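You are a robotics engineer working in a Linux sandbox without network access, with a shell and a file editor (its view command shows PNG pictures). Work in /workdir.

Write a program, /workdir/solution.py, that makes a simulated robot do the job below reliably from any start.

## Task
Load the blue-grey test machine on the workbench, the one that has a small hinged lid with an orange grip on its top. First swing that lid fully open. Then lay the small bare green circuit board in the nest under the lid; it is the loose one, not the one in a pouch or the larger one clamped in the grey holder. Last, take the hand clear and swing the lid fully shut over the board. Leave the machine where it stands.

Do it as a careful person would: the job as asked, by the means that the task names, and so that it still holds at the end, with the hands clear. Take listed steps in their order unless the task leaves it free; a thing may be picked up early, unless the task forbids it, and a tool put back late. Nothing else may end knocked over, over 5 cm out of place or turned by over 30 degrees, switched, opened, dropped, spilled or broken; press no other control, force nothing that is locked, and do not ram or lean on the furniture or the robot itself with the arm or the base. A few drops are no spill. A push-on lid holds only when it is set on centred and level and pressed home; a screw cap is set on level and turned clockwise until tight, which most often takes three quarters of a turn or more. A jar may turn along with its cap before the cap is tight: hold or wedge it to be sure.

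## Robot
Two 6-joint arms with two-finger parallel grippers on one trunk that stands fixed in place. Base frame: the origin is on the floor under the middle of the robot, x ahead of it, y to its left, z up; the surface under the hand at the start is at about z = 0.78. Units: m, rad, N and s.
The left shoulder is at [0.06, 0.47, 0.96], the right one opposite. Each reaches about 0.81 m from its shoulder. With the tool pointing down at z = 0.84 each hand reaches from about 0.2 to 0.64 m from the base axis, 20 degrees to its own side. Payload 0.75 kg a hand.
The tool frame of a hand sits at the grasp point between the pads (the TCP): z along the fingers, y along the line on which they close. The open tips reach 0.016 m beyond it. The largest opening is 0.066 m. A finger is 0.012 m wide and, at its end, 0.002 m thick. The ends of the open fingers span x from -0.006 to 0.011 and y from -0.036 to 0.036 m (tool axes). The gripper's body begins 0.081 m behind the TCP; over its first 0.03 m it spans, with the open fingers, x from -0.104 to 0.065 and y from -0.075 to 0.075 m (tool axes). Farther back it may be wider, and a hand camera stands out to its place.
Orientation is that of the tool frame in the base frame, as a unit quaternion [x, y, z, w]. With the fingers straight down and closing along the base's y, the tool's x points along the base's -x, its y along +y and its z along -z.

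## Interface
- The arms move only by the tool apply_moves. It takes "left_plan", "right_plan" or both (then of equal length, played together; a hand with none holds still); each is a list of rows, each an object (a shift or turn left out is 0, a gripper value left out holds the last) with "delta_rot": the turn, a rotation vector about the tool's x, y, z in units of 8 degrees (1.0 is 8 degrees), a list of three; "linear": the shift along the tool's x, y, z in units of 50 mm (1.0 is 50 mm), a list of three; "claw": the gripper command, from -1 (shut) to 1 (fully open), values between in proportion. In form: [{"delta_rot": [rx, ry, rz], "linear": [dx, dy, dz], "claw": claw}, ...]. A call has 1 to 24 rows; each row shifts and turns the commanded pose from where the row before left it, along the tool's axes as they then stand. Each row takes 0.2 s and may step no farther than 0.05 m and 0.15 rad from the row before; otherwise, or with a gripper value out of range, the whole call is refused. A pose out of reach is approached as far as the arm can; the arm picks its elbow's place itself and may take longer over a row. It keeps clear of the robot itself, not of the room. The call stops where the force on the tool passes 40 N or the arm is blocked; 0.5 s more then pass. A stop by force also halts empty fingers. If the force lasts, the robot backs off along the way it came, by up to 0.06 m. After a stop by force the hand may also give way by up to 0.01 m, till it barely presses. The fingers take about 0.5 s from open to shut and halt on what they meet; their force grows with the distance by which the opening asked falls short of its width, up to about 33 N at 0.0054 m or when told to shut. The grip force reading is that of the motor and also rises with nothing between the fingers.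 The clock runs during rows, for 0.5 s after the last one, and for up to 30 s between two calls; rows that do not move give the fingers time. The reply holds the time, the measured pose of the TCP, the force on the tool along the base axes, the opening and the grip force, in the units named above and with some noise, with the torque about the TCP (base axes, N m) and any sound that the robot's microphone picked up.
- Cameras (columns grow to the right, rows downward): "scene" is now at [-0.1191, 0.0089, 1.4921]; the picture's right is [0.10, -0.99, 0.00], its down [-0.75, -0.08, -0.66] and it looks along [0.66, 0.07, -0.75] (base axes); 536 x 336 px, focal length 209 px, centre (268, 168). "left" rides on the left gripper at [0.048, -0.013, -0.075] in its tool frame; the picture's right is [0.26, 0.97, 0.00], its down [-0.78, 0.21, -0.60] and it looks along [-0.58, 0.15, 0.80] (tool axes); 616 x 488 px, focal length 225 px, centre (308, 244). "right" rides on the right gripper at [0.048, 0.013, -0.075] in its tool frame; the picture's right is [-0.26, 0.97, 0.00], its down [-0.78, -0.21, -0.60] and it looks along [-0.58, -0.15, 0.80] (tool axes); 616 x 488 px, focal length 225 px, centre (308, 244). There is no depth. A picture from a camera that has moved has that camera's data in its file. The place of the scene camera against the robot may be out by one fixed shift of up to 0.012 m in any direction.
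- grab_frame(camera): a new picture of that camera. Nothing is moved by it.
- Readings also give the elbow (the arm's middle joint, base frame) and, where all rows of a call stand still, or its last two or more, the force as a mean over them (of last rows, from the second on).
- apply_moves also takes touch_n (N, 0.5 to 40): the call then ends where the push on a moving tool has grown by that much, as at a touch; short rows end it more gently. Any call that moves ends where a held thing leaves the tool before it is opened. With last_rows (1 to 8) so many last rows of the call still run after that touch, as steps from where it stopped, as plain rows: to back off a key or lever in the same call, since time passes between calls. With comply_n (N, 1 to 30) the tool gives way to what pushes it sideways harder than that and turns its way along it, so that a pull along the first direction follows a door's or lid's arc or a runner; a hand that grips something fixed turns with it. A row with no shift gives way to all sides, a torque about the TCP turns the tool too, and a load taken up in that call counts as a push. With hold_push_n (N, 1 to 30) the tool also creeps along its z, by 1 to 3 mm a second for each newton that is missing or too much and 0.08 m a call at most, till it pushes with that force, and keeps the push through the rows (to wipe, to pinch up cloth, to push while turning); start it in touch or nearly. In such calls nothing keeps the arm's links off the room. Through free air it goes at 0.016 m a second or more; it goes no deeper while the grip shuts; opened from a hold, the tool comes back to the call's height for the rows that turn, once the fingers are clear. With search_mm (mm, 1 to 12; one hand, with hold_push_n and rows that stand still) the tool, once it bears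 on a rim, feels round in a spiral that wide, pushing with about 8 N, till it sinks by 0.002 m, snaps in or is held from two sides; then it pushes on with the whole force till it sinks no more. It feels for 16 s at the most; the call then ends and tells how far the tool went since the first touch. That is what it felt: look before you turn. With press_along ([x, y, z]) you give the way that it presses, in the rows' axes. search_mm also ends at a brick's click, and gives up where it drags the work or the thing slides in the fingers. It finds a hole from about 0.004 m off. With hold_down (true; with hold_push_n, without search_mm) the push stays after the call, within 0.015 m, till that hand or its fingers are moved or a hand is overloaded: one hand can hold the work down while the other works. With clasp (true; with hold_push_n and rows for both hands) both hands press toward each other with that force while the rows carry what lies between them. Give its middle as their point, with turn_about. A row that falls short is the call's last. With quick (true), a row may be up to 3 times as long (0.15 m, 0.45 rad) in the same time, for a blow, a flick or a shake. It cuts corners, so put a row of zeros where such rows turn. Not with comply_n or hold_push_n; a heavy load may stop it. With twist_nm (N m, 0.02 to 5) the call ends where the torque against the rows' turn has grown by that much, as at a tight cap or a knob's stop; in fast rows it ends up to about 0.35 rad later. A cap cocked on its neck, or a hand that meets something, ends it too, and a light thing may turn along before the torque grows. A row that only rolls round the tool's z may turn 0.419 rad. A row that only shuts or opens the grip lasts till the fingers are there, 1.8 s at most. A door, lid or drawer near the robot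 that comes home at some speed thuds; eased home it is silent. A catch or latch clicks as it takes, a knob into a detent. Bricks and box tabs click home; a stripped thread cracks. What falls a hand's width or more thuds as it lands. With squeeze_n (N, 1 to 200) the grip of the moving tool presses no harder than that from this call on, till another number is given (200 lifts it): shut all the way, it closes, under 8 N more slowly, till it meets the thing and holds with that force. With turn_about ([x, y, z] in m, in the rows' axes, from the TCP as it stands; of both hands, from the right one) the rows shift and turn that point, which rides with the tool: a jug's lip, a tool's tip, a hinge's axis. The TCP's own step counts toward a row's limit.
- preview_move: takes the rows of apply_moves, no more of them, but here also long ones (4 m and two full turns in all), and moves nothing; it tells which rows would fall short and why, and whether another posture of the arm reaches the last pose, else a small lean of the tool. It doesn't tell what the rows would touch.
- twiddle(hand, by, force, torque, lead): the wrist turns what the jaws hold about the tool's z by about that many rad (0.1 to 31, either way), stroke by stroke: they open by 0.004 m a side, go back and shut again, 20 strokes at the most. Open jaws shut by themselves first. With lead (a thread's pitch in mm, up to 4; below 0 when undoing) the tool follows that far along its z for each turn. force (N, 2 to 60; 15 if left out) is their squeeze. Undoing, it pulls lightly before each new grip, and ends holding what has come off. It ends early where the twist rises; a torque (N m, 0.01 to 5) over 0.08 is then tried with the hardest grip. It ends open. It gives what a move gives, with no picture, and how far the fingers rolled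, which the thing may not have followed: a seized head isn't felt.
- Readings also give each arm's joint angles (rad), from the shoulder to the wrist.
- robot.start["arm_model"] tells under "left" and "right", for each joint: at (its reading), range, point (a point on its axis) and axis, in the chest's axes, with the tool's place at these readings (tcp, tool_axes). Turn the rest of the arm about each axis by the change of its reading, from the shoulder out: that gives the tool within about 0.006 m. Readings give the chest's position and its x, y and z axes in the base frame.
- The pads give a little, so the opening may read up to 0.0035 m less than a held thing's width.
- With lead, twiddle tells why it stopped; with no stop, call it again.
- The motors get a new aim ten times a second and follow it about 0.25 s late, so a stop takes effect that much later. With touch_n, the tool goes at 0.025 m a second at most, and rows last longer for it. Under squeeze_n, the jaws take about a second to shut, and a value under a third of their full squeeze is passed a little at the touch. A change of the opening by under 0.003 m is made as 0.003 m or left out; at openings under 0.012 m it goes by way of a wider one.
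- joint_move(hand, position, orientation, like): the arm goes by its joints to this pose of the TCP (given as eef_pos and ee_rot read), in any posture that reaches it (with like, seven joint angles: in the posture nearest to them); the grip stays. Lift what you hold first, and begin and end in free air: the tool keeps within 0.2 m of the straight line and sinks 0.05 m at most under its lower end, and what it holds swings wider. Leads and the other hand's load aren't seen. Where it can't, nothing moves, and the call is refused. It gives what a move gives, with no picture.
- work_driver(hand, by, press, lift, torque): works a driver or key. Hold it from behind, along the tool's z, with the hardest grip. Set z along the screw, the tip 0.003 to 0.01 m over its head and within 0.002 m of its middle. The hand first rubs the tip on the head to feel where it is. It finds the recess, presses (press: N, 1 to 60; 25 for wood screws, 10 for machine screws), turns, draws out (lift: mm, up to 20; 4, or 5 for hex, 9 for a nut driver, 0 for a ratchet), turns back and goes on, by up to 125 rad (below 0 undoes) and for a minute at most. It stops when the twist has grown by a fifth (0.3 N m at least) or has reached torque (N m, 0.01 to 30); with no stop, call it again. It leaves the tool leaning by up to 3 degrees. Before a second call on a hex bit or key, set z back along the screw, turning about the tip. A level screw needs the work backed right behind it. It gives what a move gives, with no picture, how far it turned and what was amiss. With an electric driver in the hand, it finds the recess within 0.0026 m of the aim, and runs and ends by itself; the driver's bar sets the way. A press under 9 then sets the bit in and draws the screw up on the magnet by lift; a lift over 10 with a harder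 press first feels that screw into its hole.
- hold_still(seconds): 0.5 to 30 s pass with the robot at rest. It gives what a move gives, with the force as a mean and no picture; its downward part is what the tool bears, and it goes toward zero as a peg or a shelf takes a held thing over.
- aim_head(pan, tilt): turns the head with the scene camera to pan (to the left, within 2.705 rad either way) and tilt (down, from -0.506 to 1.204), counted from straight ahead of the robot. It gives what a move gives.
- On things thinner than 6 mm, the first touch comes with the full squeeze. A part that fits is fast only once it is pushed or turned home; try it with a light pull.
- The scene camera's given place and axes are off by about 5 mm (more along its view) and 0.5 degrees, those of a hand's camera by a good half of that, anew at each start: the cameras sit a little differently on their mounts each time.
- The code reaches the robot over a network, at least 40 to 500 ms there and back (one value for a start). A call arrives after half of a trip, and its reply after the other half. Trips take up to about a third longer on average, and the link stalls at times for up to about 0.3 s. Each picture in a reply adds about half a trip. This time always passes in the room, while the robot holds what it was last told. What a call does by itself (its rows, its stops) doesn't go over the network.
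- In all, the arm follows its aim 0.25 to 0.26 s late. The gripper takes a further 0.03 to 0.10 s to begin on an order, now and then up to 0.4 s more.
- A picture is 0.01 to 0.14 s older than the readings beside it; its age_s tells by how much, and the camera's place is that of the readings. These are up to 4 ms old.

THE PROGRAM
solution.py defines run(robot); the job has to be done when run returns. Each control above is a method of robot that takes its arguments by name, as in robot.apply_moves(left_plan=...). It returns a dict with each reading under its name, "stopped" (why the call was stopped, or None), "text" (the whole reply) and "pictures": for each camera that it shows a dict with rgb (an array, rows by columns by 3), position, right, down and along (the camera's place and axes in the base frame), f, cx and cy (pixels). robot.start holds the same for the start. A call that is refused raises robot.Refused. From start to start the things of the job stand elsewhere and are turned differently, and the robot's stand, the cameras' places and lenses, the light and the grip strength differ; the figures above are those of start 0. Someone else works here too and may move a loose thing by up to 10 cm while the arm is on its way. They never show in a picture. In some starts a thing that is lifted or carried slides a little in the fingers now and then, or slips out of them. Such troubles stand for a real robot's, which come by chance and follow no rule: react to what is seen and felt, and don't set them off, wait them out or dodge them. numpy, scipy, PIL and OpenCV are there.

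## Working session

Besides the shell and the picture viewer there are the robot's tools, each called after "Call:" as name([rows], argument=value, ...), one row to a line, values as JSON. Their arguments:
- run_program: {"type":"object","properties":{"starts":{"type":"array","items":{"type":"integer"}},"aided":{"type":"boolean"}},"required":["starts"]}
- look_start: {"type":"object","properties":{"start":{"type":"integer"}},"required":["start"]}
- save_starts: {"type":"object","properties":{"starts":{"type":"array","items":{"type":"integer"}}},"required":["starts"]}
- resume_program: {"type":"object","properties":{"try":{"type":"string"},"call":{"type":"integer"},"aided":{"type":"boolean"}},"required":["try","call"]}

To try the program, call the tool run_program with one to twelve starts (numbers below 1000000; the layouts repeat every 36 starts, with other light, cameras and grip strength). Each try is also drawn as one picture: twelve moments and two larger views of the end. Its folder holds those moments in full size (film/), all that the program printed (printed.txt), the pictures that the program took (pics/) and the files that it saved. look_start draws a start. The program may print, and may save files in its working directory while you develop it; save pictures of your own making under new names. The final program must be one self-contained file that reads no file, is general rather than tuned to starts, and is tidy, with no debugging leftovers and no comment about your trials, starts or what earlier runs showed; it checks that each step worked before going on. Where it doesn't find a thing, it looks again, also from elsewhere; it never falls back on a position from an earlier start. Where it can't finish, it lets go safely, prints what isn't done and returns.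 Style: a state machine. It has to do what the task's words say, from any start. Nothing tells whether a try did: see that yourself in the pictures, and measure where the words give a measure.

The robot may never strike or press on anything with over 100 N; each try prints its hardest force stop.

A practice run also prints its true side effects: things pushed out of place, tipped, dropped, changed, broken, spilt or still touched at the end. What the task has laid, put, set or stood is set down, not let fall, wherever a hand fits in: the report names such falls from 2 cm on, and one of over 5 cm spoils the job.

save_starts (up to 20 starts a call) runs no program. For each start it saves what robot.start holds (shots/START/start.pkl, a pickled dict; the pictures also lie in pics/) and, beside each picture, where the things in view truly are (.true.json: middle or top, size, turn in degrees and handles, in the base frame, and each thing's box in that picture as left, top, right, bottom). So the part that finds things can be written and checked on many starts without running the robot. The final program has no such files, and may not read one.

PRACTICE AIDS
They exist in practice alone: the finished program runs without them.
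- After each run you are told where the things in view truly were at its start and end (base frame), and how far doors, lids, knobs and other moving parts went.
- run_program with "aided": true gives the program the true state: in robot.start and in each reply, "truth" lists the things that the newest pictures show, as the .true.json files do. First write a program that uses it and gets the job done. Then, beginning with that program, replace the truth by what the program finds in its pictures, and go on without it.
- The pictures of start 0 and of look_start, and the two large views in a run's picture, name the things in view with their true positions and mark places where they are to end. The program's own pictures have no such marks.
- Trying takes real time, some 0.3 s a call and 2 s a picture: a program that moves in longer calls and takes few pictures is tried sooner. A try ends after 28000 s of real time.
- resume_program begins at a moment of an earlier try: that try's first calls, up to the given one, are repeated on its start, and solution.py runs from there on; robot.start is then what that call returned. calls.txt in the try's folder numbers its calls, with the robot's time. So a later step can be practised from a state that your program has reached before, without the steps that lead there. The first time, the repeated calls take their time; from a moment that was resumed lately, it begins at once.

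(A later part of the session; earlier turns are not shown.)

View /workdir/v/fit.png

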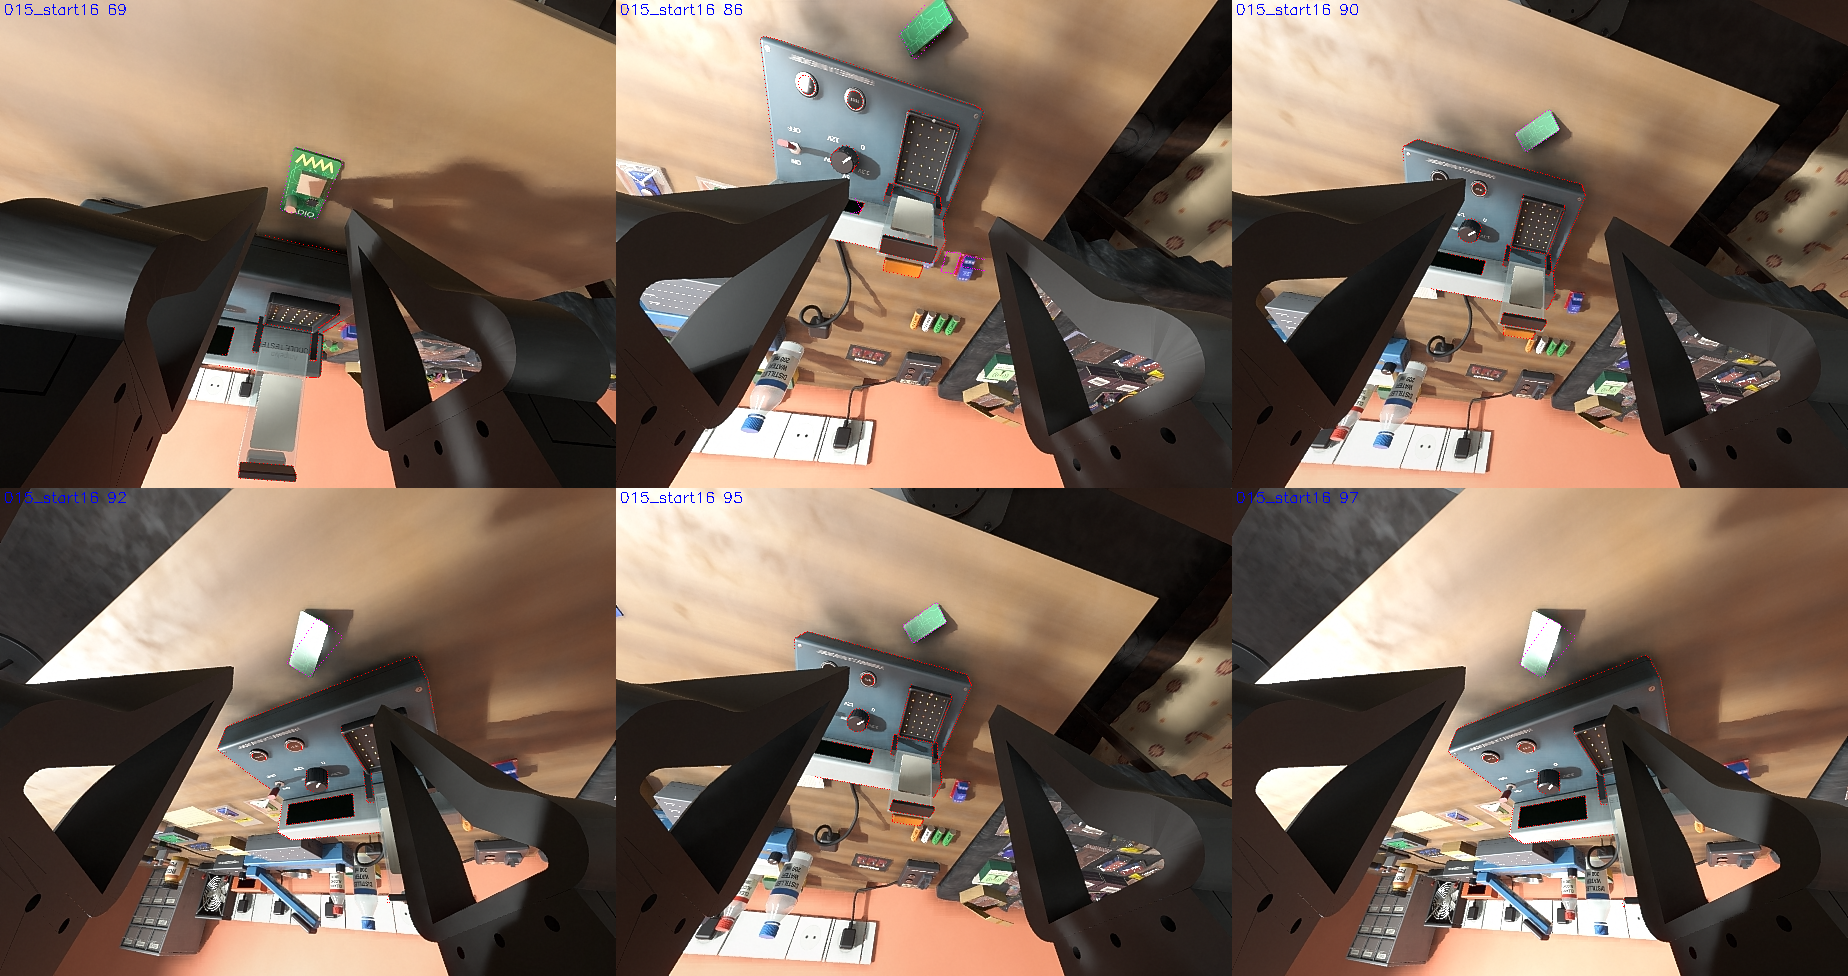

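```bash
cd /workdir; wc dev/core.py; sed -n 1,420p dev/core.py
```

```text
 1095  5929 50799 dev/core.py
"""Load the test machine: open its lid, lay the loose green board in the nest, shut the lid.

The arms' readings are off by millimetres and degrees, so every close step is steered by sight:
the outlines of the machine, the board and the fingers are fitted to the hand cameras' pictures,
and each fit corrects that arm's idea of where its fingertips truly are.
"""
import itertools
from collections import Counter, namedtuple
from contextlib import suppress
from enum import Enum, auto

import cv2
import numpy as np
from numpy.linalg import inv, norm
from scipy.spatial import ConvexHull
from scipy.spatial.transform import Rotation

MM = 1e-3
DEG = np.pi / 180
BENCH_Z = 0.78
RANDOM = np.random.default_rng(0)


# ---------------------------------------------------------------------------- rigid motions

def pose(position=(0, 0, 0), rotation=np.eye(3)):
    matrix = np.eye(4)
    matrix[:3, :3], matrix[:3, 3] = rotation, position
    return matrix


def twist(six):
    """The pose made of a shift and a rotation vector."""
    return pose(six[:3], Rotation.from_rotvec(six[3:6]).as_matrix())


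def untwist(matrix):
    return np.r_[matrix[:3, 3], Rotation.from_matrix(matrix[:3, :3]).as_rotvec()]


def flat(x, y, z, yaw=0.0):
    return twist([x, y, z, 0, 0, yaw])


def raised(matrix, height):
    return pose((0, 0, height)) @ matrix


def apply(matrix, points):
    return np.asarray(points) @ matrix[:3, :3].T + matrix[:3, 3]


def yaw_of(matrix):
    return np.arctan2(matrix[1, 0], matrix[0, 0])


def heading_of(hand):
    return np.arctan2(-hand[1, 0], -hand[0, 0])


def half_turn(angle):
    """The angle brought within a quarter turn of zero by half turns."""
    return (angle + np.pi / 2) % np.pi - np.pi / 2


def gap(goal, now):
    """Shift and rotation vector from one pose to another, in the outer frame's axes."""
    turn = Rotation.from_matrix(goal[:3, :3] @ now[:3, :3].T).as_rotvec()
    return np.r_[goal[:3, 3] - now[:3, 3], turn]


def nudged(matrix, six):
    return pose(matrix[:3, 3] + six[:3], Rotation.from_rotvec(six[3:]).as_matrix() @ matrix[:3, :3])


def hand_pose(point, heading, pitch):
    """Fingertips at a point, closing level, leaning from straight down toward a heading."""
    return pose(point, Rotation.from_euler("ZY", [heading, np.pi - pitch]).as_matrix())


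def backed(hand, distance):
    return hand @ pose((0, 0, -distance))


def slopes(function, count):
    """Value and numerical derivative of a function at zero."""
    value = function(np.zeros(count))
    return value, np.column_stack([(function(1e-5 * e) - value) / 1e-5 for e in np.eye(count)])


# ---------------------------------------------------------------------------- shapes

class Solid:
    """A convex part with a shade, given by its corners in millimetres."""

    def __init__(self, shade, corners):
        self.shade = shade
        self.corners = np.array(corners, float) * MM
        hull = ConvexHull(self.corners)
        self.faces = hull.equations
        self.planes = np.unique(hull.equations.round(7), axis=0)
        self.edges = np.array([(i, j, *np.delete(hull.simplices[i], k))
                               for i, row in enumerate(hull.neighbors)
                               for k, j in enumerate(row) if i < j])

    def outline(self, eye, spacing):
        """Points on the silhouette seen from the eye, and its direction at each."""
        facing = self.faces[:, :3] @ eye + self.faces[:, 3] > 0
        rim = self.edges[facing[self.edges[:, 0]] != facing[self.edges[:, 1]]]
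        rows = [np.zeros((0, 6))]
        for a, b in zip(self.corners[rim[:, 2]], self.corners[rim[:, 3]]):
            count = int(norm(b - a) / spacing + 0.7)
            rows += [np.r_[a + (b - a) * (i + 0.5) / count, b - a] for i in range(count)]
        return np.hsplit(np.vstack(rows), 2)

    def depths(self, place, rays):
        """How far along each camera ray the part, at this place in the camera's frame, is hit."""
        rise = rays @ place[:3, :3] @ self.planes[:, :3].T
        height = self.planes[:, :3] @ inv(place)[:3, 3] + self.planes[:, 3]
        reach = -height / np.where(np.abs(rise) < 1e-12, 1e-12, rise)
        enter = np.where(rise < 0, reach, 0).max(1)
        leave = np.where(rise >= 0, reach, np.inf).min(1)
        return np.where(enter < leave, enter, np.inf)

    def frame(self):
        """Points along the part's edges."""
        a, b = self.corners[self.edges[:, 2]], self.corners[self.edges[:, 3]]
        return np.vstack([a + (b - a) * t for t in np.linspace(0, 1, 12)])

    def distance(self, points):
        """About how far outside the part the nearest of the points lies."""
        return (points @ self.planes[:, :3].T + self.planes[:, 3]).max(1).min()


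def box(shade, xs, ys, zs, radius=0.0):
    low, high = np.array([xs, ys, zs], float).T
    signs = np.array(list(itertools.product((0, 1), repeat=3)))
    round_off = signs[1:] / norm(signs[1:], axis=1)[:, None] * radius
    corners = [np.where(s, high - radius, low + radius) + round_off * (2 * s - 1) for s in signs]
    return Solid(shade, np.unique(np.vstack(corners), axis=0))


def cylinder(shade, x, y, radius, zs):
    return Solid(shade, [(x + radius * np.cos(a), y + radius * np.sin(a), z)
                         for z in zs for a in np.arange(20) * np.pi / 10])


# The machine's frame: on the bench under its middle, x toward its display, y toward its nest.
MACHINE = [
    box("blue", (-75, 75), (-95, 95), (0.5, 34), 3.5),
    box("light", (41, 75), (-95, 95), (25, 76), 4),
    box("black", (40.8, 42), (-81.7, 1.7), (43, 67.5)),
    box("dark", (-58, 11.4), (28.5, 75.8), (30, 40.8), 2),
    *[box("dark", (15, 23), ys, (33, 63.8)) for ys in ((23.5, 28.7), (76.5, 81.3))],
    cylinder("dark", 0, -22, 11.3, (33, 49.5)),
    cylinder("other", 0, -72, 7, (33, 58)),
    *[cylinder("ring", -52, y, 8.7, (33, 37.8)) for y in (-18, -58)],
    *[cylinder("black", -52, y, 6.5, (37, 38)) for y in (-18, -58)],
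]
DECK_Z = 34 * MM
DECK_HALF = np.array([75, 95]) * MM
NEST = pose(np.array([-22, 52, 37]) * MM)
NEST_HALF = np.array([32, 22]) * MM
HINGE = np.array([19, 52, 60]) * MM

# The lid's frame: on the hinge, with the machine's axes while the lid is shut.
LID = [
    box("orange", (-81.2, -73.2), (-14.8, 14.8), (2.9, 16.2), 1.5),
    box("clear", (-80, 0), (-22, 22), (-1.5, 1.5)),
    box("dark", (-79.7, -76.4), (-19.8, 19.8), (-16.7, -1.9)),
    box("white", (-64.5, -18), (-16, 16), (-17.4, -12), 1),
]
LID_OPEN = 95 * DEG
GRIP_WIDTH = 30 * MM
GRIP_POINT = np.array([-79.5, 0, 12.5]) * MM
GRIP_SHIFT = np.array([0, 0, 2.5]) * MM     # keeps the fingers off the plate when the lid stands open

# The board's frame: under its middle, x along its length.
BOARD = [box("green", (-21, 21), (-11, 11), (1.2, 1.6))]
BOARD_SIZE = np.array([42, 22]) * MM

# The hand's frame: between the ends of the fingers, with the tool's axes.
TIP = pose(np.array([3.6, 0, 16.9]) * MM)
TIP_HALF_WIDTH = 5.2 * MM
FINGER_EDGES = np.array([[(-5.2, 0.2, 0), (-24.8, 5.4, -56.9)],
                         [(-5.2, 0.2, 0), (5.2, 0.2, 0)],
                         [(5.2, 0.2, 0), (10.9, 15.2, -30.9)]]) * MM
FINGER_BULK = np.array([(-7, -2, 2), (7, -2, 2), (-7, 3, 2), (7, 3, 2), (13, 17, -31), (13, 0, -31),
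                        (24, 38, -52), (24, 1, -52), (-28, 3, -57), (-28, 38, -57),
                        (-34, 3, -82), (-34, 42, -82), (24, 42, -82), (24, 3, -82)])
FINGERS = {side: Solid("finger", FINGER_BULK * (1, side, 1)) for side in (1, -1)}
GRIPPER_BODY = box("finger", (-108, 62), (-75, 75), (-130, -98))
FULL_OPENING = 0.066

# How the tones (brightness, blue against red, green) fall from a shade to the one behind it.
CONTRAST = {
    ("blue", "bench"): (0, 1, 0), ("light", "bench"): (0, 1.3, 0),
    ("black", "light"): (-0.5, 0, 0), ("black", "ring"): (-0.5, 0, 0),
    ("dark", "blue"): (-0.6, -0.8, 0), ("dark", "light"): (-0.7, 0, 0),
    ("dark", "bench"): (-0.5, 0.5, 0), ("dark", "clear"): (-0.5, 0, 0),
    ("white", "dark"): (0.5, 0, 0),
    **{("orange", behind): (0, -0.6, 0)
       for behind in ("blue", "bench", "clear", "light", "dark", "white")},
    ("green", "bench"): (0, 0.3, 1.7),
}


def lid_pose(angle):
    return twist([*HINGE, 0, angle, 0])


def clearance(hand, opening, lid_angle):
    """The room between the machine and a hand in its frame, the very fingertips left out."""
    points = np.vstack([solid.frame() + (0, side * opening / 2, 0) for side, solid in FINGERS.items()]
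                       + [GRIPPER_BODY.frame()])
    points = apply(hand, points[points[:, 2] < -10 * MM])
    on_lid = apply(inv(lid_pose(lid_angle)), points)
    return min([solid.distance(points) for solid in MACHINE] + [solid.distance(on_lid) for solid in LID])


# ---------------------------------------------------------------------------- pictures

def tones(rgb):
    red, green, blue = np.moveaxis(rgb, -1, 0) + 12
    return np.stack([np.log((red + green + blue) / 3), np.log(blue / red),
                     np.log(green * green / (red * blue)) / 2], -1)


def sample(image, pixels):
    pixels = pixels.astype(np.float32)
    return cv2.remap(image, pixels[..., 0], pixels[..., 1], cv2.INTER_LINEAR,
                     borderMode=cv2.BORDER_REPLICATE)


class Picture:
    """A camera's picture, with the camera's pose and the fingers that stand in its view."""

    def __init__(self, data):
        self.rgb = cv2.GaussianBlur(data["rgb"].astype(np.float32), (0, 0), 0.7)
        self.focal = data["f"]
        self.centre = np.array([data["cx"], data["cy"]]) - 0.5
        self.size = np.array(self.rgb.shape[1::-1])
        axes = np.column_stack([data["right"], data["down"], data["along"]])
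        self.camera = pose(data["position"], Rotation.from_matrix(axes).as_matrix())
        self.fingers = []

    def project(self, points):
        return self.centre + self.focal * points[..., :2] / np.maximum(points[..., 2:], 1e-3)

    def rays(self, pixels):
        return np.column_stack([(pixels - self.centre) / self.focal, np.ones(len(pixels))])

    def contains(self, pixels):
        return ((pixels > 4) & (pixels < self.size - 5)).all(-1)

    def find_edges(self, pixels, normals, contrast, reach, floor=0.0):
        """Where along each normal the expected step in tone lies, and how strong it is.

        Steps between shades that are darker than the floor count for little.
        """
        steps = np.arange(-reach - 2.5, reach + 2.51, 0.5)
        line = pixels[:, None] + steps[:, None] * normals[:, None]
        across = (normals[:, ::-1] * (1, -1))[:, None]
        profile = sum(sample(self.rgb, line + k * across) for k in (-1, 0, 1)) / 3
        level = (tones(np.hypot(profile, floor)) * contrast[:, None]).sum(-1)
        fall, offsets = (level[:, :-6] - level[:, 6:])[:, 2:-2], steps[5:-5]
        best = (fall * np.exp(-0.5 * (offsets / (1.2 * reach)) ** 2)).argmax(1)
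        rows = np.arange(len(best))
        window = profile[rows[:, None], best[:, None] + np.arange(11)]
        change = window[:, :2].mean(1) - window[:, -2:].mean(1)
        slope = np.maximum((-np.diff(window, axis=1) * change[:, None]).sum(-1), 0) ** 2 + 1e-9
        offset = offsets[best] + slope @ (np.arange(10) / 2 - 2.25) / slope.sum(1)
        peaked = (best > 0) & (best < len(offsets) - 1)
        return pixels + offset[:, None] * normals, fall[rows, best] * peaked

    def plan_view(self, xs, ys, height):
        """Tones over a level grid, and where on it the picture shows more than the fingers."""
        grid = np.stack([*np.meshgrid(xs, ys), np.full((len(ys), len(xs)), height)], -1)
        points = apply(inv(self.camera), grid)
        pixels = self.project(points)
        free = np.ones(self.rgb.shape[:2], np.float32)
        for solid, place in self.fingers:
            corners = self.project(apply(place, solid.corners)).clip(-5000, 5000)
            cv2.fillConvexPoly(free, cv2.convexHull(corners.astype(np.int32)), 0)
        shown = (points[..., 2] > 0.02) & self.contains(pixels) & (sample(free, pixels) > 0.5)
        return tones(sample(self.rgb, pixels)), shown


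class Outline:
    """The points of a thing's outline that a picture should show."""

    def __init__(self, picture, fixed, hinged, place, angle, spacing):
        parts = [(s, place) for s in fixed] + [(s, place @ lid_pose(angle)) for s in hinged]
        rows = []
        for index, (solid, where) in enumerate(parts):
            points, directions = solid.outline(inv(where)[:3, 3], spacing)
            seen = apply(where, points)
            normals = np.cross(seen, directions @ where[:3, :3].T)
            normals *= -np.sign(normals @ apply(where, solid.corners.mean(0)))[:, None]
            normals = normals[:, :2] / (norm(normals[:, :2], axis=1)[:, None] + 1e-15)
            keep = (seen[:, 2] > 0.02) & picture.contains(picture.project(seen))
            rows.append(np.column_stack([np.full(len(points), index), points, seen, normals])[keep])
        owner, points, seen, normals = np.hsplit(np.vstack(rows), (1, 4, 7))
        owner, pixels = owner[:, 0].astype(int), picture.project(seen)
        parts += picture.fingers

        def depths(offset):
            rays = picture.rays(pixels + offset * normals)
            return np.array([solid.depths(where, rays) for solid, where in parts]
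                            + [np.full(len(rays), 99.0)])

        shades = [solid.shade for solid, _ in parts] + ["bench"]
        beside, behind = depths(0.3), depths(2.0).argmin(0)
        contrast = np.array([CONTRAST.get((shades[a], shades[b]), (0, 0, 0))
                             for a, b in zip(owner, behind)], float).reshape(-1, 3)
        keep = (contrast.any(1) & (depths(-0.5).argmin(0) == owner)
                & (beside.argmin(0) == behind) & (beside.min(0) > 0.99 * seen[:, 2]))
        self.points, self.pixels, self.normals = points[keep], pixels[keep], normals[keep]
        self.contrast, self.owner = contrast[keep], owner[keep]
        self.hinged = self.owner >= len(fixed)

    def placed(self, angle):
        return np.where(self.hinged[:, None], apply(lid_pose(angle), self.points), self.points)

    def match(self, image, pixels, width):
        """How well each point, put at these pixels, lies on a step of the right kind."""
        step = width * self.normals
        fall = sample(image, pixels - step) - sample(image, pixels + step)
        return (fall * self.contrast).sum(-1).clip(-0.2, 0.5)


class Fit:
    """A thing's pose in a camera's frame, from a guess with a covariance in the thing's frame."""

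    def __init__(self, picture, fixed, guess, doubt, hinged=(), angle=0.0, angle_doubt=1e-3):
        self.picture, self.fixed, self.hinged = picture, fixed, hinged
        self.guess, self.place, self.angle = guess, guess, angle
        self.doubt = self.left_doubt = doubt
        self.spacing = 3 * MM if hinged else 1.2 * MM
        self.share, self.count = 0.0, 0
        self.search()
        self.refine(angle, angle_doubt)

    def outline(self, spacing):
        return Outline(self.picture, self.fixed, self.hinged, self.place, self.angle, spacing)

    def search(self):
        """Try random poses, ever closer round the best so far."""
        for width, scale in ((6, 1.2), (4, 0.6), (3, 0.3), (2, 0.12)):
            outline = self.outline(1.7 * self.spacing)
            if len(outline.points) < 10:
                return
            points = outline.placed(self.angle)
            width = min(width, self.picture.focal * 40 * MM / norm(self.place[:3, 3]) / 6 + 0.5)
            moves = RANDOM.normal(size=(2500, 6)) @ np.linalg.cholesky(self.doubt).T * scale
            moves[0] = 0
            moved = points @ Rotation.from_rotvec(moves[:, 3:]).as_matrix().transpose(0, 2, 1)
            pixels = self.picture.project(apply(self.place, moved + moves[:, None, :3]))
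            image = tones(cv2.GaussianBlur(self.picture.rgb, (0, 0), 0.5 * width))
            score = (outline.match(image, pixels, width) * self.picture.contains(pixels)).mean(1)
            self.place = self.place @ twist(moves[score.argmax()])

    def refine(self, angle, angle_doubt):
        """Pull the outline onto the nearest edges by robust least squares."""
        prior = np.diag([0.0] * 6 + [angle_doubt ** -2])
        prior[:6, :6] = inv(self.doubt)
        for reach in (7, 4.5, 3, 2.5):
            outline = self.outline(self.spacing)
            self.count = len(outline.points)
            if self.count < 10:
                self.share = 0.0
                return
            edges, strength = self.picture.find_edges(outline.pixels, outline.normals,
                                                      outline.contrast, reach)

            def misses(x):
                points = apply(self.place @ twist(x), outline.placed(self.angle + x[6]))
                return ((self.picture.project(points) - edges) * outline.normals).sum(1)

            for _ in range(4):
                miss, jacobian = slopes(misses, 7)
                weight = (strength > 0.12) * np.minimum(strength / 0.4, 1)
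                weight /= (1 + (miss / max(0.6, reach / 4)) ** 2) ** 1.5
                strayed = np.r_[untwist(inv(self.guess) @ self.place), self.angle - angle]
                information = jacobian.T @ (weight[:, None] * jacobian) + prior
                step = -np.linalg.solve(information, jacobian.T @ (weight * miss) + prior @ strayed)
                self.place, self.angle = self.place @ twist(step), self.angle + step[6]
            self.left_doubt = inv(information)[:6, :6]
            self.share = np.mean((strength > 0.12) & (np.abs(miss) < 1.2))


def likeliest_lid_angle(picture, place):
    """The angle at which the lid's outline best matches the picture."""
    image = tones(picture.rgb)
    angles = np.linspace(0, LID_OPEN, 39)
    scores = []
    for angle in angles:
        outline = Outline(picture, MACHINE, LID, place, angle, 3 * MM)
        lid = outline.hinged
        scores.append(outline.match(image, outline.pixels[None], 2.0)[0, lid].sum() / (lid.sum() + 10)
                      if lid.any() else 0.0)
    return angles[np.argmax(scores)]


def fit_mount(picture, opening, mount):
    """How far the camera sits from its given mount, by the open fingers' edges; None if unclear."""
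    doubt = np.array([2, 2, 3, 3, 3, 3]) * 1e-3
    along = [np.linspace(*span) for span in ((0.04, 0.9, 16), (0.2, 0.8, 5), (0.08, 0.9, 14))]
    finger = np.array([(a + (b - a) * t, a + (b - a) * (t + 0.01), (0, 2 * MM, -14 * MM))
                       for (a, b), shares in zip(FINGER_EDGES, along) for t in shares])
    finger += (0, opening / 2, 0)
    points, ahead, inside = np.vstack([finger, finger * (1, -1, 1)]).swapaxes(0, 1)
    shift = np.zeros(6)

    def seen(places, change=0.0):
        return picture.project(apply(inv(mount @ twist(shift + change)), places))

    for reach in (22, 16, 10, 6, 4, 3):
        pixels = seen(points)
        normals = (seen(ahead) - pixels)[:, ::-1] * (1, -1)
```

```bash
cd /workdir; sed -n 420,780p dev/core.py
```

```text
        normals = (seen(ahead) - pixels)[:, ::-1] * (1, -1)
        normals *= (np.sign(((pixels - seen(inside)) * normals).sum(1)) / norm(normals, axis=1))[:, None]
        edges, strength = picture.find_edges(pixels, normals, np.tile((-1, 0, 0), (len(pixels), 1)),
                                             reach, floor=0.45 * np.median(picture.rgb))
        good = (strength > 0.25) & picture.contains(pixels)
        for _ in range(4):
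            miss, jacobian = slopes(lambda x: ((seen(points, x) - edges) * normals).sum(1), 6)
            weight = good / (max(0.4, reach / 5) ** 2 + miss ** 2)
            shift -= np.linalg.solve(jacobian.T @ (weight[:, None] * jacobian) + np.diag(doubt ** -2),
                                     jacobian.T @ (weight * miss) + shift / doubt ** 2)
    return shift if np.mean(good & (np.abs(miss) < 0.7)) > 0.5 else None


# ---------------------------------------------------------------------------- searching

def rectangles(fields, shown, xs, ys, size, band, yaws, count):
    """Places (score, x, y, yaw) where all fields are higher in a rectangle than on its four sides."""
    cell = xs[1] - xs[0]
    half = int((np.hypot(*size) / 2 + band) / cell) + 1
    x, y = np.meshgrid(*[np.arange(-half, half + 1) * cell] * 2)
    layers = (np.dstack([np.ones(shown.shape), *fields]) * shown[..., None]).astype(np.float32)

    def mean_over(patch):
        sums = cv2.filter2D(layers, -1, patch / patch.sum(), borderType=cv2.BORDER_CONSTANT)
        return np.where(sums[..., :1] > 0.3, sums[..., 1:] / np.maximum(sums[..., :1], 0.3), np.nan)

    scores = []
    for yaw in yaws:
        u, v = x * np.cos(yaw) + y * np.sin(yaw), y * np.cos(yaw) - x * np.sin(yaw)
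        inside = (np.abs(u) < size[0] / 2) & (np.abs(v) < size[1] / 2)
        sides = []
        for out, across, length, width in ((u, v, *size), (-u, v, *size),
                                           (v, u, *size[::-1]), (-v, u, *size[::-1])):
            beyond = out - length / 2
            outer = (beyond > 0) & (beyond < band) & (np.abs(across) < width / 2)
            sides.append(mean_over(inside & (beyond > -band)) - mean_over(outer))
        sides = np.nan_to_num(sides)
        scores.append((sides.min(0) + sides.mean(0)).min(-1) / 2)
    best, turn = np.max(scores, 0), np.argmax(scores, 0)
    found = []
    for _ in range(count):
        row, column = np.unravel_index(best.argmax(), best.shape)
        found.append((best[row, column], xs[column], ys[row], yaws[turn[row, column]]))
        best[np.hypot(xs - xs[column], (ys - ys[row])[:, None]) < 0.8 * max(size)] = -np.inf
    return found


def find_machine(picture):
    """The machine's pose from one whole picture, or None."""
    xs, ys = np.arange(0.1, 0.9, 0.005), np.arange(-0.7, 0.7, 0.005)
    plan, shown = picture.plan_view(xs, ys, BENCH_Z + DECK_Z / 2)
    doubt = np.diag(np.array([12 * MM, 8 * MM, 3 * MM, 0.4 * DEG, 0.4 * DEG, 4 * DEG]) ** 2)
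    fits = []
    for _, x, y, yaw in rectangles([plan[..., 1]], shown, xs, ys, (0.15, 0.2), 0.03,
                                   np.arange(-60, 61, 10) * DEG, 3):
        fit = Fit(picture, MACHINE, inv(picture.camera) @ flat(x, y, BENCH_Z, yaw), doubt, LID)
        if fit.count > 100 and fit.share > 0.5:
            fits.append(fit)
    if not fits:
        return None
    place = picture.camera @ max(fits, key=lambda fit: fit.share).place
    return flat(*place[:2, 3], BENCH_Z, yaw_of(place))


def near_label(picture, board):
    """Whether the yellow label of a pouch shows right by this board."""
    steps = np.arange(-0.06, 0.061, 0.003)
    plan, shown = picture.plan_view(board[0, 3] + steps, board[1, 3] + steps, board[2, 3])
    plan -= np.median(plan[shown], 0)
    yellow = cv2.blur(np.minimum(plan[..., 2], -plan[..., 1]) * shown, (4, 4))
    return yellow[np.hypot(steps, steps[:, None]) < 0.045].max() > 0.12


def find_boards(picture, xs, ys, height):
    """Green patches of the board's size lying at this height: (score, pose), best first."""
    plan, shown = picture.plan_view(xs, ys, height)
    fields = [plan[..., 2], plan[..., 2] + 0.7 * plan[..., 1]]
    found = rectangles(fields, shown, xs, ys, BOARD_SIZE, 0.007, np.arange(-90, 90, 12) * DEG, 6)
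    return [(score, flat(x, y, height, yaw)) for score, x, y, yaw in found if score > 0.025]


# ---------------------------------------------------------------------------- arms

REACH = 0.587
HAND_LENGTH = 0.216
TRAVEL_Z = BENCH_Z + 0.17

# How far an aim must lie ahead of a joint for it to move down or up against friction and weight.
LEADS = np.array([(-3, -24, -6, 0, -6, -5), (2.5, 13, 4, 7, 4, 2)]) * 1e-3

# A reading's error is made of offsets at the joints, in the base's axes and in the hand's axes.
ERROR_DOUBT = np.r_[np.array([15, 15, 20, 45, 45, 60]) * 1e-3,
                    [10 * MM] * 2, 4 * MM, [0.6 * DEG] * 2, 1.2 * DEG, [1.5 * MM] * 3, [0.5 * DEG] * 3]
ERROR_DRIFT = np.r_[np.array([3, 3, 3, 8, 8, 8]) * 1e-3,
                    [1.5 * MM] * 3, [0.3 * DEG] * 3, [0.5 * MM] * 3, [0.2 * DEG] * 3]


class Trouble(Exception):
    """A step that did not go as planned."""


class Arm:
    """An arm with its hand camera. Poses are those of the fingertips, as they are thought to be."""

    def __init__(self, robot, side):
        self.robot, self.side = robot, side
        start = robot.start
        model = start["arm_model"][side]
        chest = pose(start["chest position"], np.transpose(start["chest axes"]))
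        real = norm(model["axis"], axis=1) > 0.5
        self.axes = np.array(model["axis"])[real] @ chest[:3, :3].T
        self.axes /= norm(self.axes, axis=1)[:, None]
        self.points = apply(chest, np.array(model["point"])[real])
        self.shoulder = self.points[1]
        self.side_sign = np.sign(self.shoulder[1])
        self.easy_heading = -self.side_sign * 50 * DEG
        self.joints = self.first_joints = np.array(model["at"])[real]
        turn = Rotation.from_matrix(np.transpose(model["tool_axes"])).as_matrix()
        self.first_hand = chest @ pose(model["tcp"], turn) @ TIP
        self.error, self.doubt = np.zeros(18), np.diag(ERROR_DOUBT ** 2)
        self.oriented = False
        self.leads, self.rising = LEADS.copy(), np.zeros(6, int)
        self.note(start)
        self.command = self.read
        picture = Picture(start["pictures"][side])
        self.mount = self.given_mount = inv(self.read) @ picture.camera
        self.mount_shifts = []
        self.check_mount(picture)

    def forget(self):
        """Drop what has been learnt about the error of the readings."""
        self.error, self.doubt = np.zeros(18), np.diag(ERROR_DOUBT ** 2)
        self.oriented = False

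    def note(self, reply):
        turn = Rotation.from_quat(reply[f"{self.side}_ee_rot"]).as_matrix()
        self.read = pose(reply[f"{self.side}_eef_pos"], turn) @ TIP
        self.opening = reply[f"{self.side}_grip_width"]
        self.joints = self.solve(self.read, self.joints, np.zeros(18))

    def forward(self, joints, error):
        """The hand's pose, and how it changes with the joints and the other parts of the error."""
        moved, lines = np.eye(4), []
        turns = Rotation.from_rotvec(self.axes * (joints - self.first_joints)[:, None]).as_matrix()
        for axis, point, turn in zip(self.axes, self.points, turns):
            lines.append((moved[:3, :3] @ axis, apply(moved, point)))
            moved = moved @ pose(point - turn @ point, turn)
        hand = moved @ self.first_hand
        axes, points = np.swapaxes(lines, 0, 1)
        jacobian = np.hstack([np.vstack([np.cross(axes, hand[:3, 3] - points).T, axes.T]),
                              np.eye(6), np.kron(np.eye(2), hand[:3, :3])])
        return nudged(hand, jacobian @ error), jacobian

    def solve(self, goal, joints, error):
        for _ in range(40):
            hand, jacobian = self.forward(joints, error)
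            miss, jacobian = gap(goal, hand), jacobian[:, :6]
            if np.abs(miss).max() < 2e-5:
                return joints
            step = np.linalg.solve(jacobian.T @ jacobian + 1e-6 * np.eye(6), jacobian.T @ miss)
            joints = joints + step * min(1, 0.2 / np.abs(step).max())
        raise Trouble(f"the {self.side} arm can't reach the pose")

    @property
    def hand(self):
        return self.forward(self.joints, self.error)[0]

    def reaches(self, hand, spare=0.0):
        wrist = backed(hand, HAND_LENGTH)[:3, 3] - (self.hand - self.read)[:3, 3]
        return 0.22 < norm(wrist - self.shoulder) < REACH - spare

    def drawn_in(self, hand):
        """The pose, shifted level toward the shoulder as far as needed to reach it."""
        inward = (self.shoulder - backed(hand, HAND_LENGTH)[:3, 3]) * (1, 1, 0)
        for share in np.arange(0, 0.6, 0.01):
            if self.reaches(pose(share * inward) @ hand):
                return pose(share * inward) @ hand
        raise Trouble(f"the place is out of the {self.side} arm's reach")

    def handy(self, heading):
        """Of a heading and its opposite, the one that suits the wrist."""
        return self.easy_heading + half_turn(heading - self.easy_heading)

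    def rows_to(self, hand):
        rows = []
        while True:
            way = untwist(TIP @ inv(self.command) @ hand @ inv(TIP))
            share = 1 / max(1, norm(way[:3]) / 0.048, norm(way[3:]) / 0.145)
            rows.append({"linear": list(way[:3] * share / 0.05),
                         "delta_rot": list(way[3:] * share / (8 * DEG))})
            self.command = self.command @ inv(TIP) @ twist(way * share) @ TIP
            if share == 1:
                return rows

    def send(self, rows, **options):
        for first in range(0, len(rows), 24):
            reply = self.robot.apply_moves(**{f"{self.side}_plan": rows[first:first + 24]}, **options)
            self.note(reply)
            if reply["stopped"]:
                self.command = self.read
                raise Trouble(f"the {self.side} arm was stopped: {reply['stopped']}")

    def push(self, *goals, step=0.01):
        """Aim along straight lines through the goals; gives the joints' lag at the end."""
        hand, joints, path = self.hand, self.joints, []
        for goal in goals:
            way = gap(goal, hand)
            count = int(max(norm(way[:3]), norm(way[3:]) / 5) / step) + 1
            for index in range(1, count + 1):
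                joints = self.solve(nudged(hand, way * index / count), joints, self.error)
                path.append(joints)
            hand = goal
        rows, last = [], self.joints
        for joints in path:
            moving = np.abs(joints - last) > 0.7e-3
            self.rising = np.where(moving, joints > last, self.rising)
            last = np.where(moving, joints, last)
            rows += self.rows_to(self.forward(joints + self.leads[self.rising, range(6)], np.zeros(18))[0])
        self.doubt += np.diag(ERROR_DRIFT ** 2) * (0.05 + norm(joints - self.joints))
        self.send(rows)
        return joints - self.joints

    def move(self, *goals, step=0.025, within=None):
        """Move through free air, learning the joints' friction, and settle on the last goal."""
        for _ in range(3):
            lag = self.push(*goals, step=step)
            self.leads[self.rising, range(6)] += 0.6 * lag.clip(-0.008, 0.008)
            goals = goals[-1:]
            if within is None or norm(gap(goals[0], self.hand)[:3]) < within:
                return

    def travel(self, goal, within=None):
        """Move to a goal, above everything on the bench unless it is close by."""
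        if norm(gap(goal, self.hand)[:2]) > 0.06:
            self.move(*[self.drawn_in(raised(hand, max(TRAVEL_Z - hand[2, 3], 0)))
                        for hand in (self.hand, goal)], goal, step=0.035, within=within)
        else:
            self.move(goal, within=within)

    def set_down(self, goal, beyond=12 * MM):
        """Lower the hand to a pose and on, till a surface stops it; gives the height left."""
        for depth in np.arange(1.5 * MM, beyond + 3 * MM, 3 * MM):
            before = self.hand[2, 3]
            self.push(raised(goal, -depth), step=0.006)
            height = self.hand[2, 3] - goal[2, 3]
            if height + depth > (2 if before - self.hand[2, 3] < 1 * MM else 7) * MM:
                return height
        raise Trouble("no surface was felt")

    def open(self, opening):
        if abs(opening - self.opening) > 2 * MM:
            self.send([{"claw": min(2 * opening / FULL_OPENING - 1, 1)}] * 2, squeeze_n=200)

    def shut(self, squeeze):
        self.send([{"claw": -1}] * 3, squeeze_n=squeeze)

    def park(self):
        rest = hand_pose((self.shoulder[0] + 0.21, 0.7 * self.shoulder[1], TRAVEL_Z + 0.05), 0, 0)
        if norm(gap(rest, self.hand)[:3]) > 0.03:
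            self.travel(rest)
        self.open(FULL_OPENING)

    def check_mount(self, picture):
        """Place the camera on the hand by the median of the first pictures of the open fingers."""
        if len(self.mount_shifts) < 5 and self.opening > FULL_OPENING - MM:
            shift = fit_mount(picture, self.opening, self.given_mount)
            if shift is not None:
                self.mount_shifts.append(shift)
                self.mount = self.given_mount @ twist(np.median(self.mount_shifts, 0))

    def look(self):
        picture = Picture(self.robot.grab_frame(camera=self.side)["pictures"][self.side])
        self.read = picture.camera @ inv(self.given_mount)
        self.joints = self.solve(self.read, self.joints, np.zeros(18))
        self.check_mount(picture)
        picture.camera = self.hand @ self.mount
        picture.fingers = [(solid, inv(self.mount) @ pose((0, side * self.opening / 2, 0)))
                           for side, solid in FINGERS.items()]
        return picture

    def sight(self, picture, place, doubt, parts, least_share=0.55, **lid):
        """Fit a thing near its supposed place. A good fit corrects the arm and gives the place."""
        hand, jacobian = self.forward(self.joints, self.error)
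        _, effect = slopes(lambda x: untwist(inv(place) @ hand @ inv(nudged(hand, x)) @ place), 6)
        effect = effect @ jacobian
        doubt = effect @ self.doubt @ effect.T + np.diag(np.square(doubt))
        fit = Fit(picture, parts, inv(picture.camera) @ place, doubt, **lid)
        if fit.count < (80 if lid else 35) or fit.share < least_share:
            return None, fit
        gain = self.doubt @ effect.T @ inv(doubt)
        self.error = self.error + gain @ untwist(inv(fit.guess) @ fit.place)
        self.doubt = self.doubt - gain @ (doubt - fit.left_doubt) @ gain.T
        picture.camera = self.hand @ self.mount
        return picture.camera @ fit.place, fit


# ---------------------------------------------------------------------------- the job

MACHINE_DOUBT = [0.5 * MM] * 3 + [0.2 * DEG] * 3
ON_BENCH_DOUBT = [5 * MM] * 2 + [0.3 * MM] + [0.2 * DEG] * 2 + [8 * DEG]
ON_MACHINE_DOUBT = [5 * MM] * 2 + [2 * MM] + [4 * DEG] * 2 + [8 * DEG]
IN_HAND_DOUBT = [5 * MM, 1 * MM, 1.5 * MM, 2 * DEG, 6 * DEG, 2 * DEG]

LID_PITCH = 25 * DEG
CARRY_HEIGHT = 22 * MM
FRONT_X = -0.125
MOST_VISITS = 12

# A way to take the board; a direct one also serves to lay it in the nest.
Grasp = namedtuple("Grasp", "arm hand width direct")


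class State(Enum):
    FIND_MACHINE = auto()
    OPEN_LID = auto()
    FIND_BOARD = auto()
    PICK_BOARD = auto()
    PASS_BOARD = auto()
    LAY_BOARD = auto()
    CHECK_NEST = auto()
    SHUT_LID = auto()
    DONE = auto()


STEPS = {State.OPEN_LID: "open the lid", State.FIND_BOARD: "lay the board in the nest",
         State.SHUT_LID: "shut the lid"}


class MachineLost(Trouble):
    """The machine is not seen where it was."""


class Job:
    """The state machine. Each state's method does one step, checks it and gives the next state."""

    def __init__(self, robot):
        self.robot = robot
        self.arms = [Arm(robot, side) for side in ("left", "right")]
        self.arm = None             # the arm at work
        self.loader = None          # the arm that works the lid and the nest
        self.machine = None
        self.lid_angle = 0.0
        self.board = None           # where the board is thought to lie
        self.held = None            # its pose in the hand, while it is held
        self.held_width = 0.0
        self.misses = 0             # picks that failed where it lies now
        self.pouches = []
        self.visits = Counter()
        self.undone = list(STEPS)   # the first state of each step that is still to do

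    def run(self):
        state = State.FIND_MACHINE
        while state is not State.DONE and self.visits[state] < MOST_VISITS:
            self.visits[state] += 1
            try:
                state = getattr(self, state.name.lower())()
            except (Trouble, self.robot.Refused) as trouble:
                print(f"{state.name}: {trouble}")
                self.let_go()
                state = State.FIND_MACHINE if isinstance(trouble, MachineLost) else self.undone[0]
        self.let_go()
```

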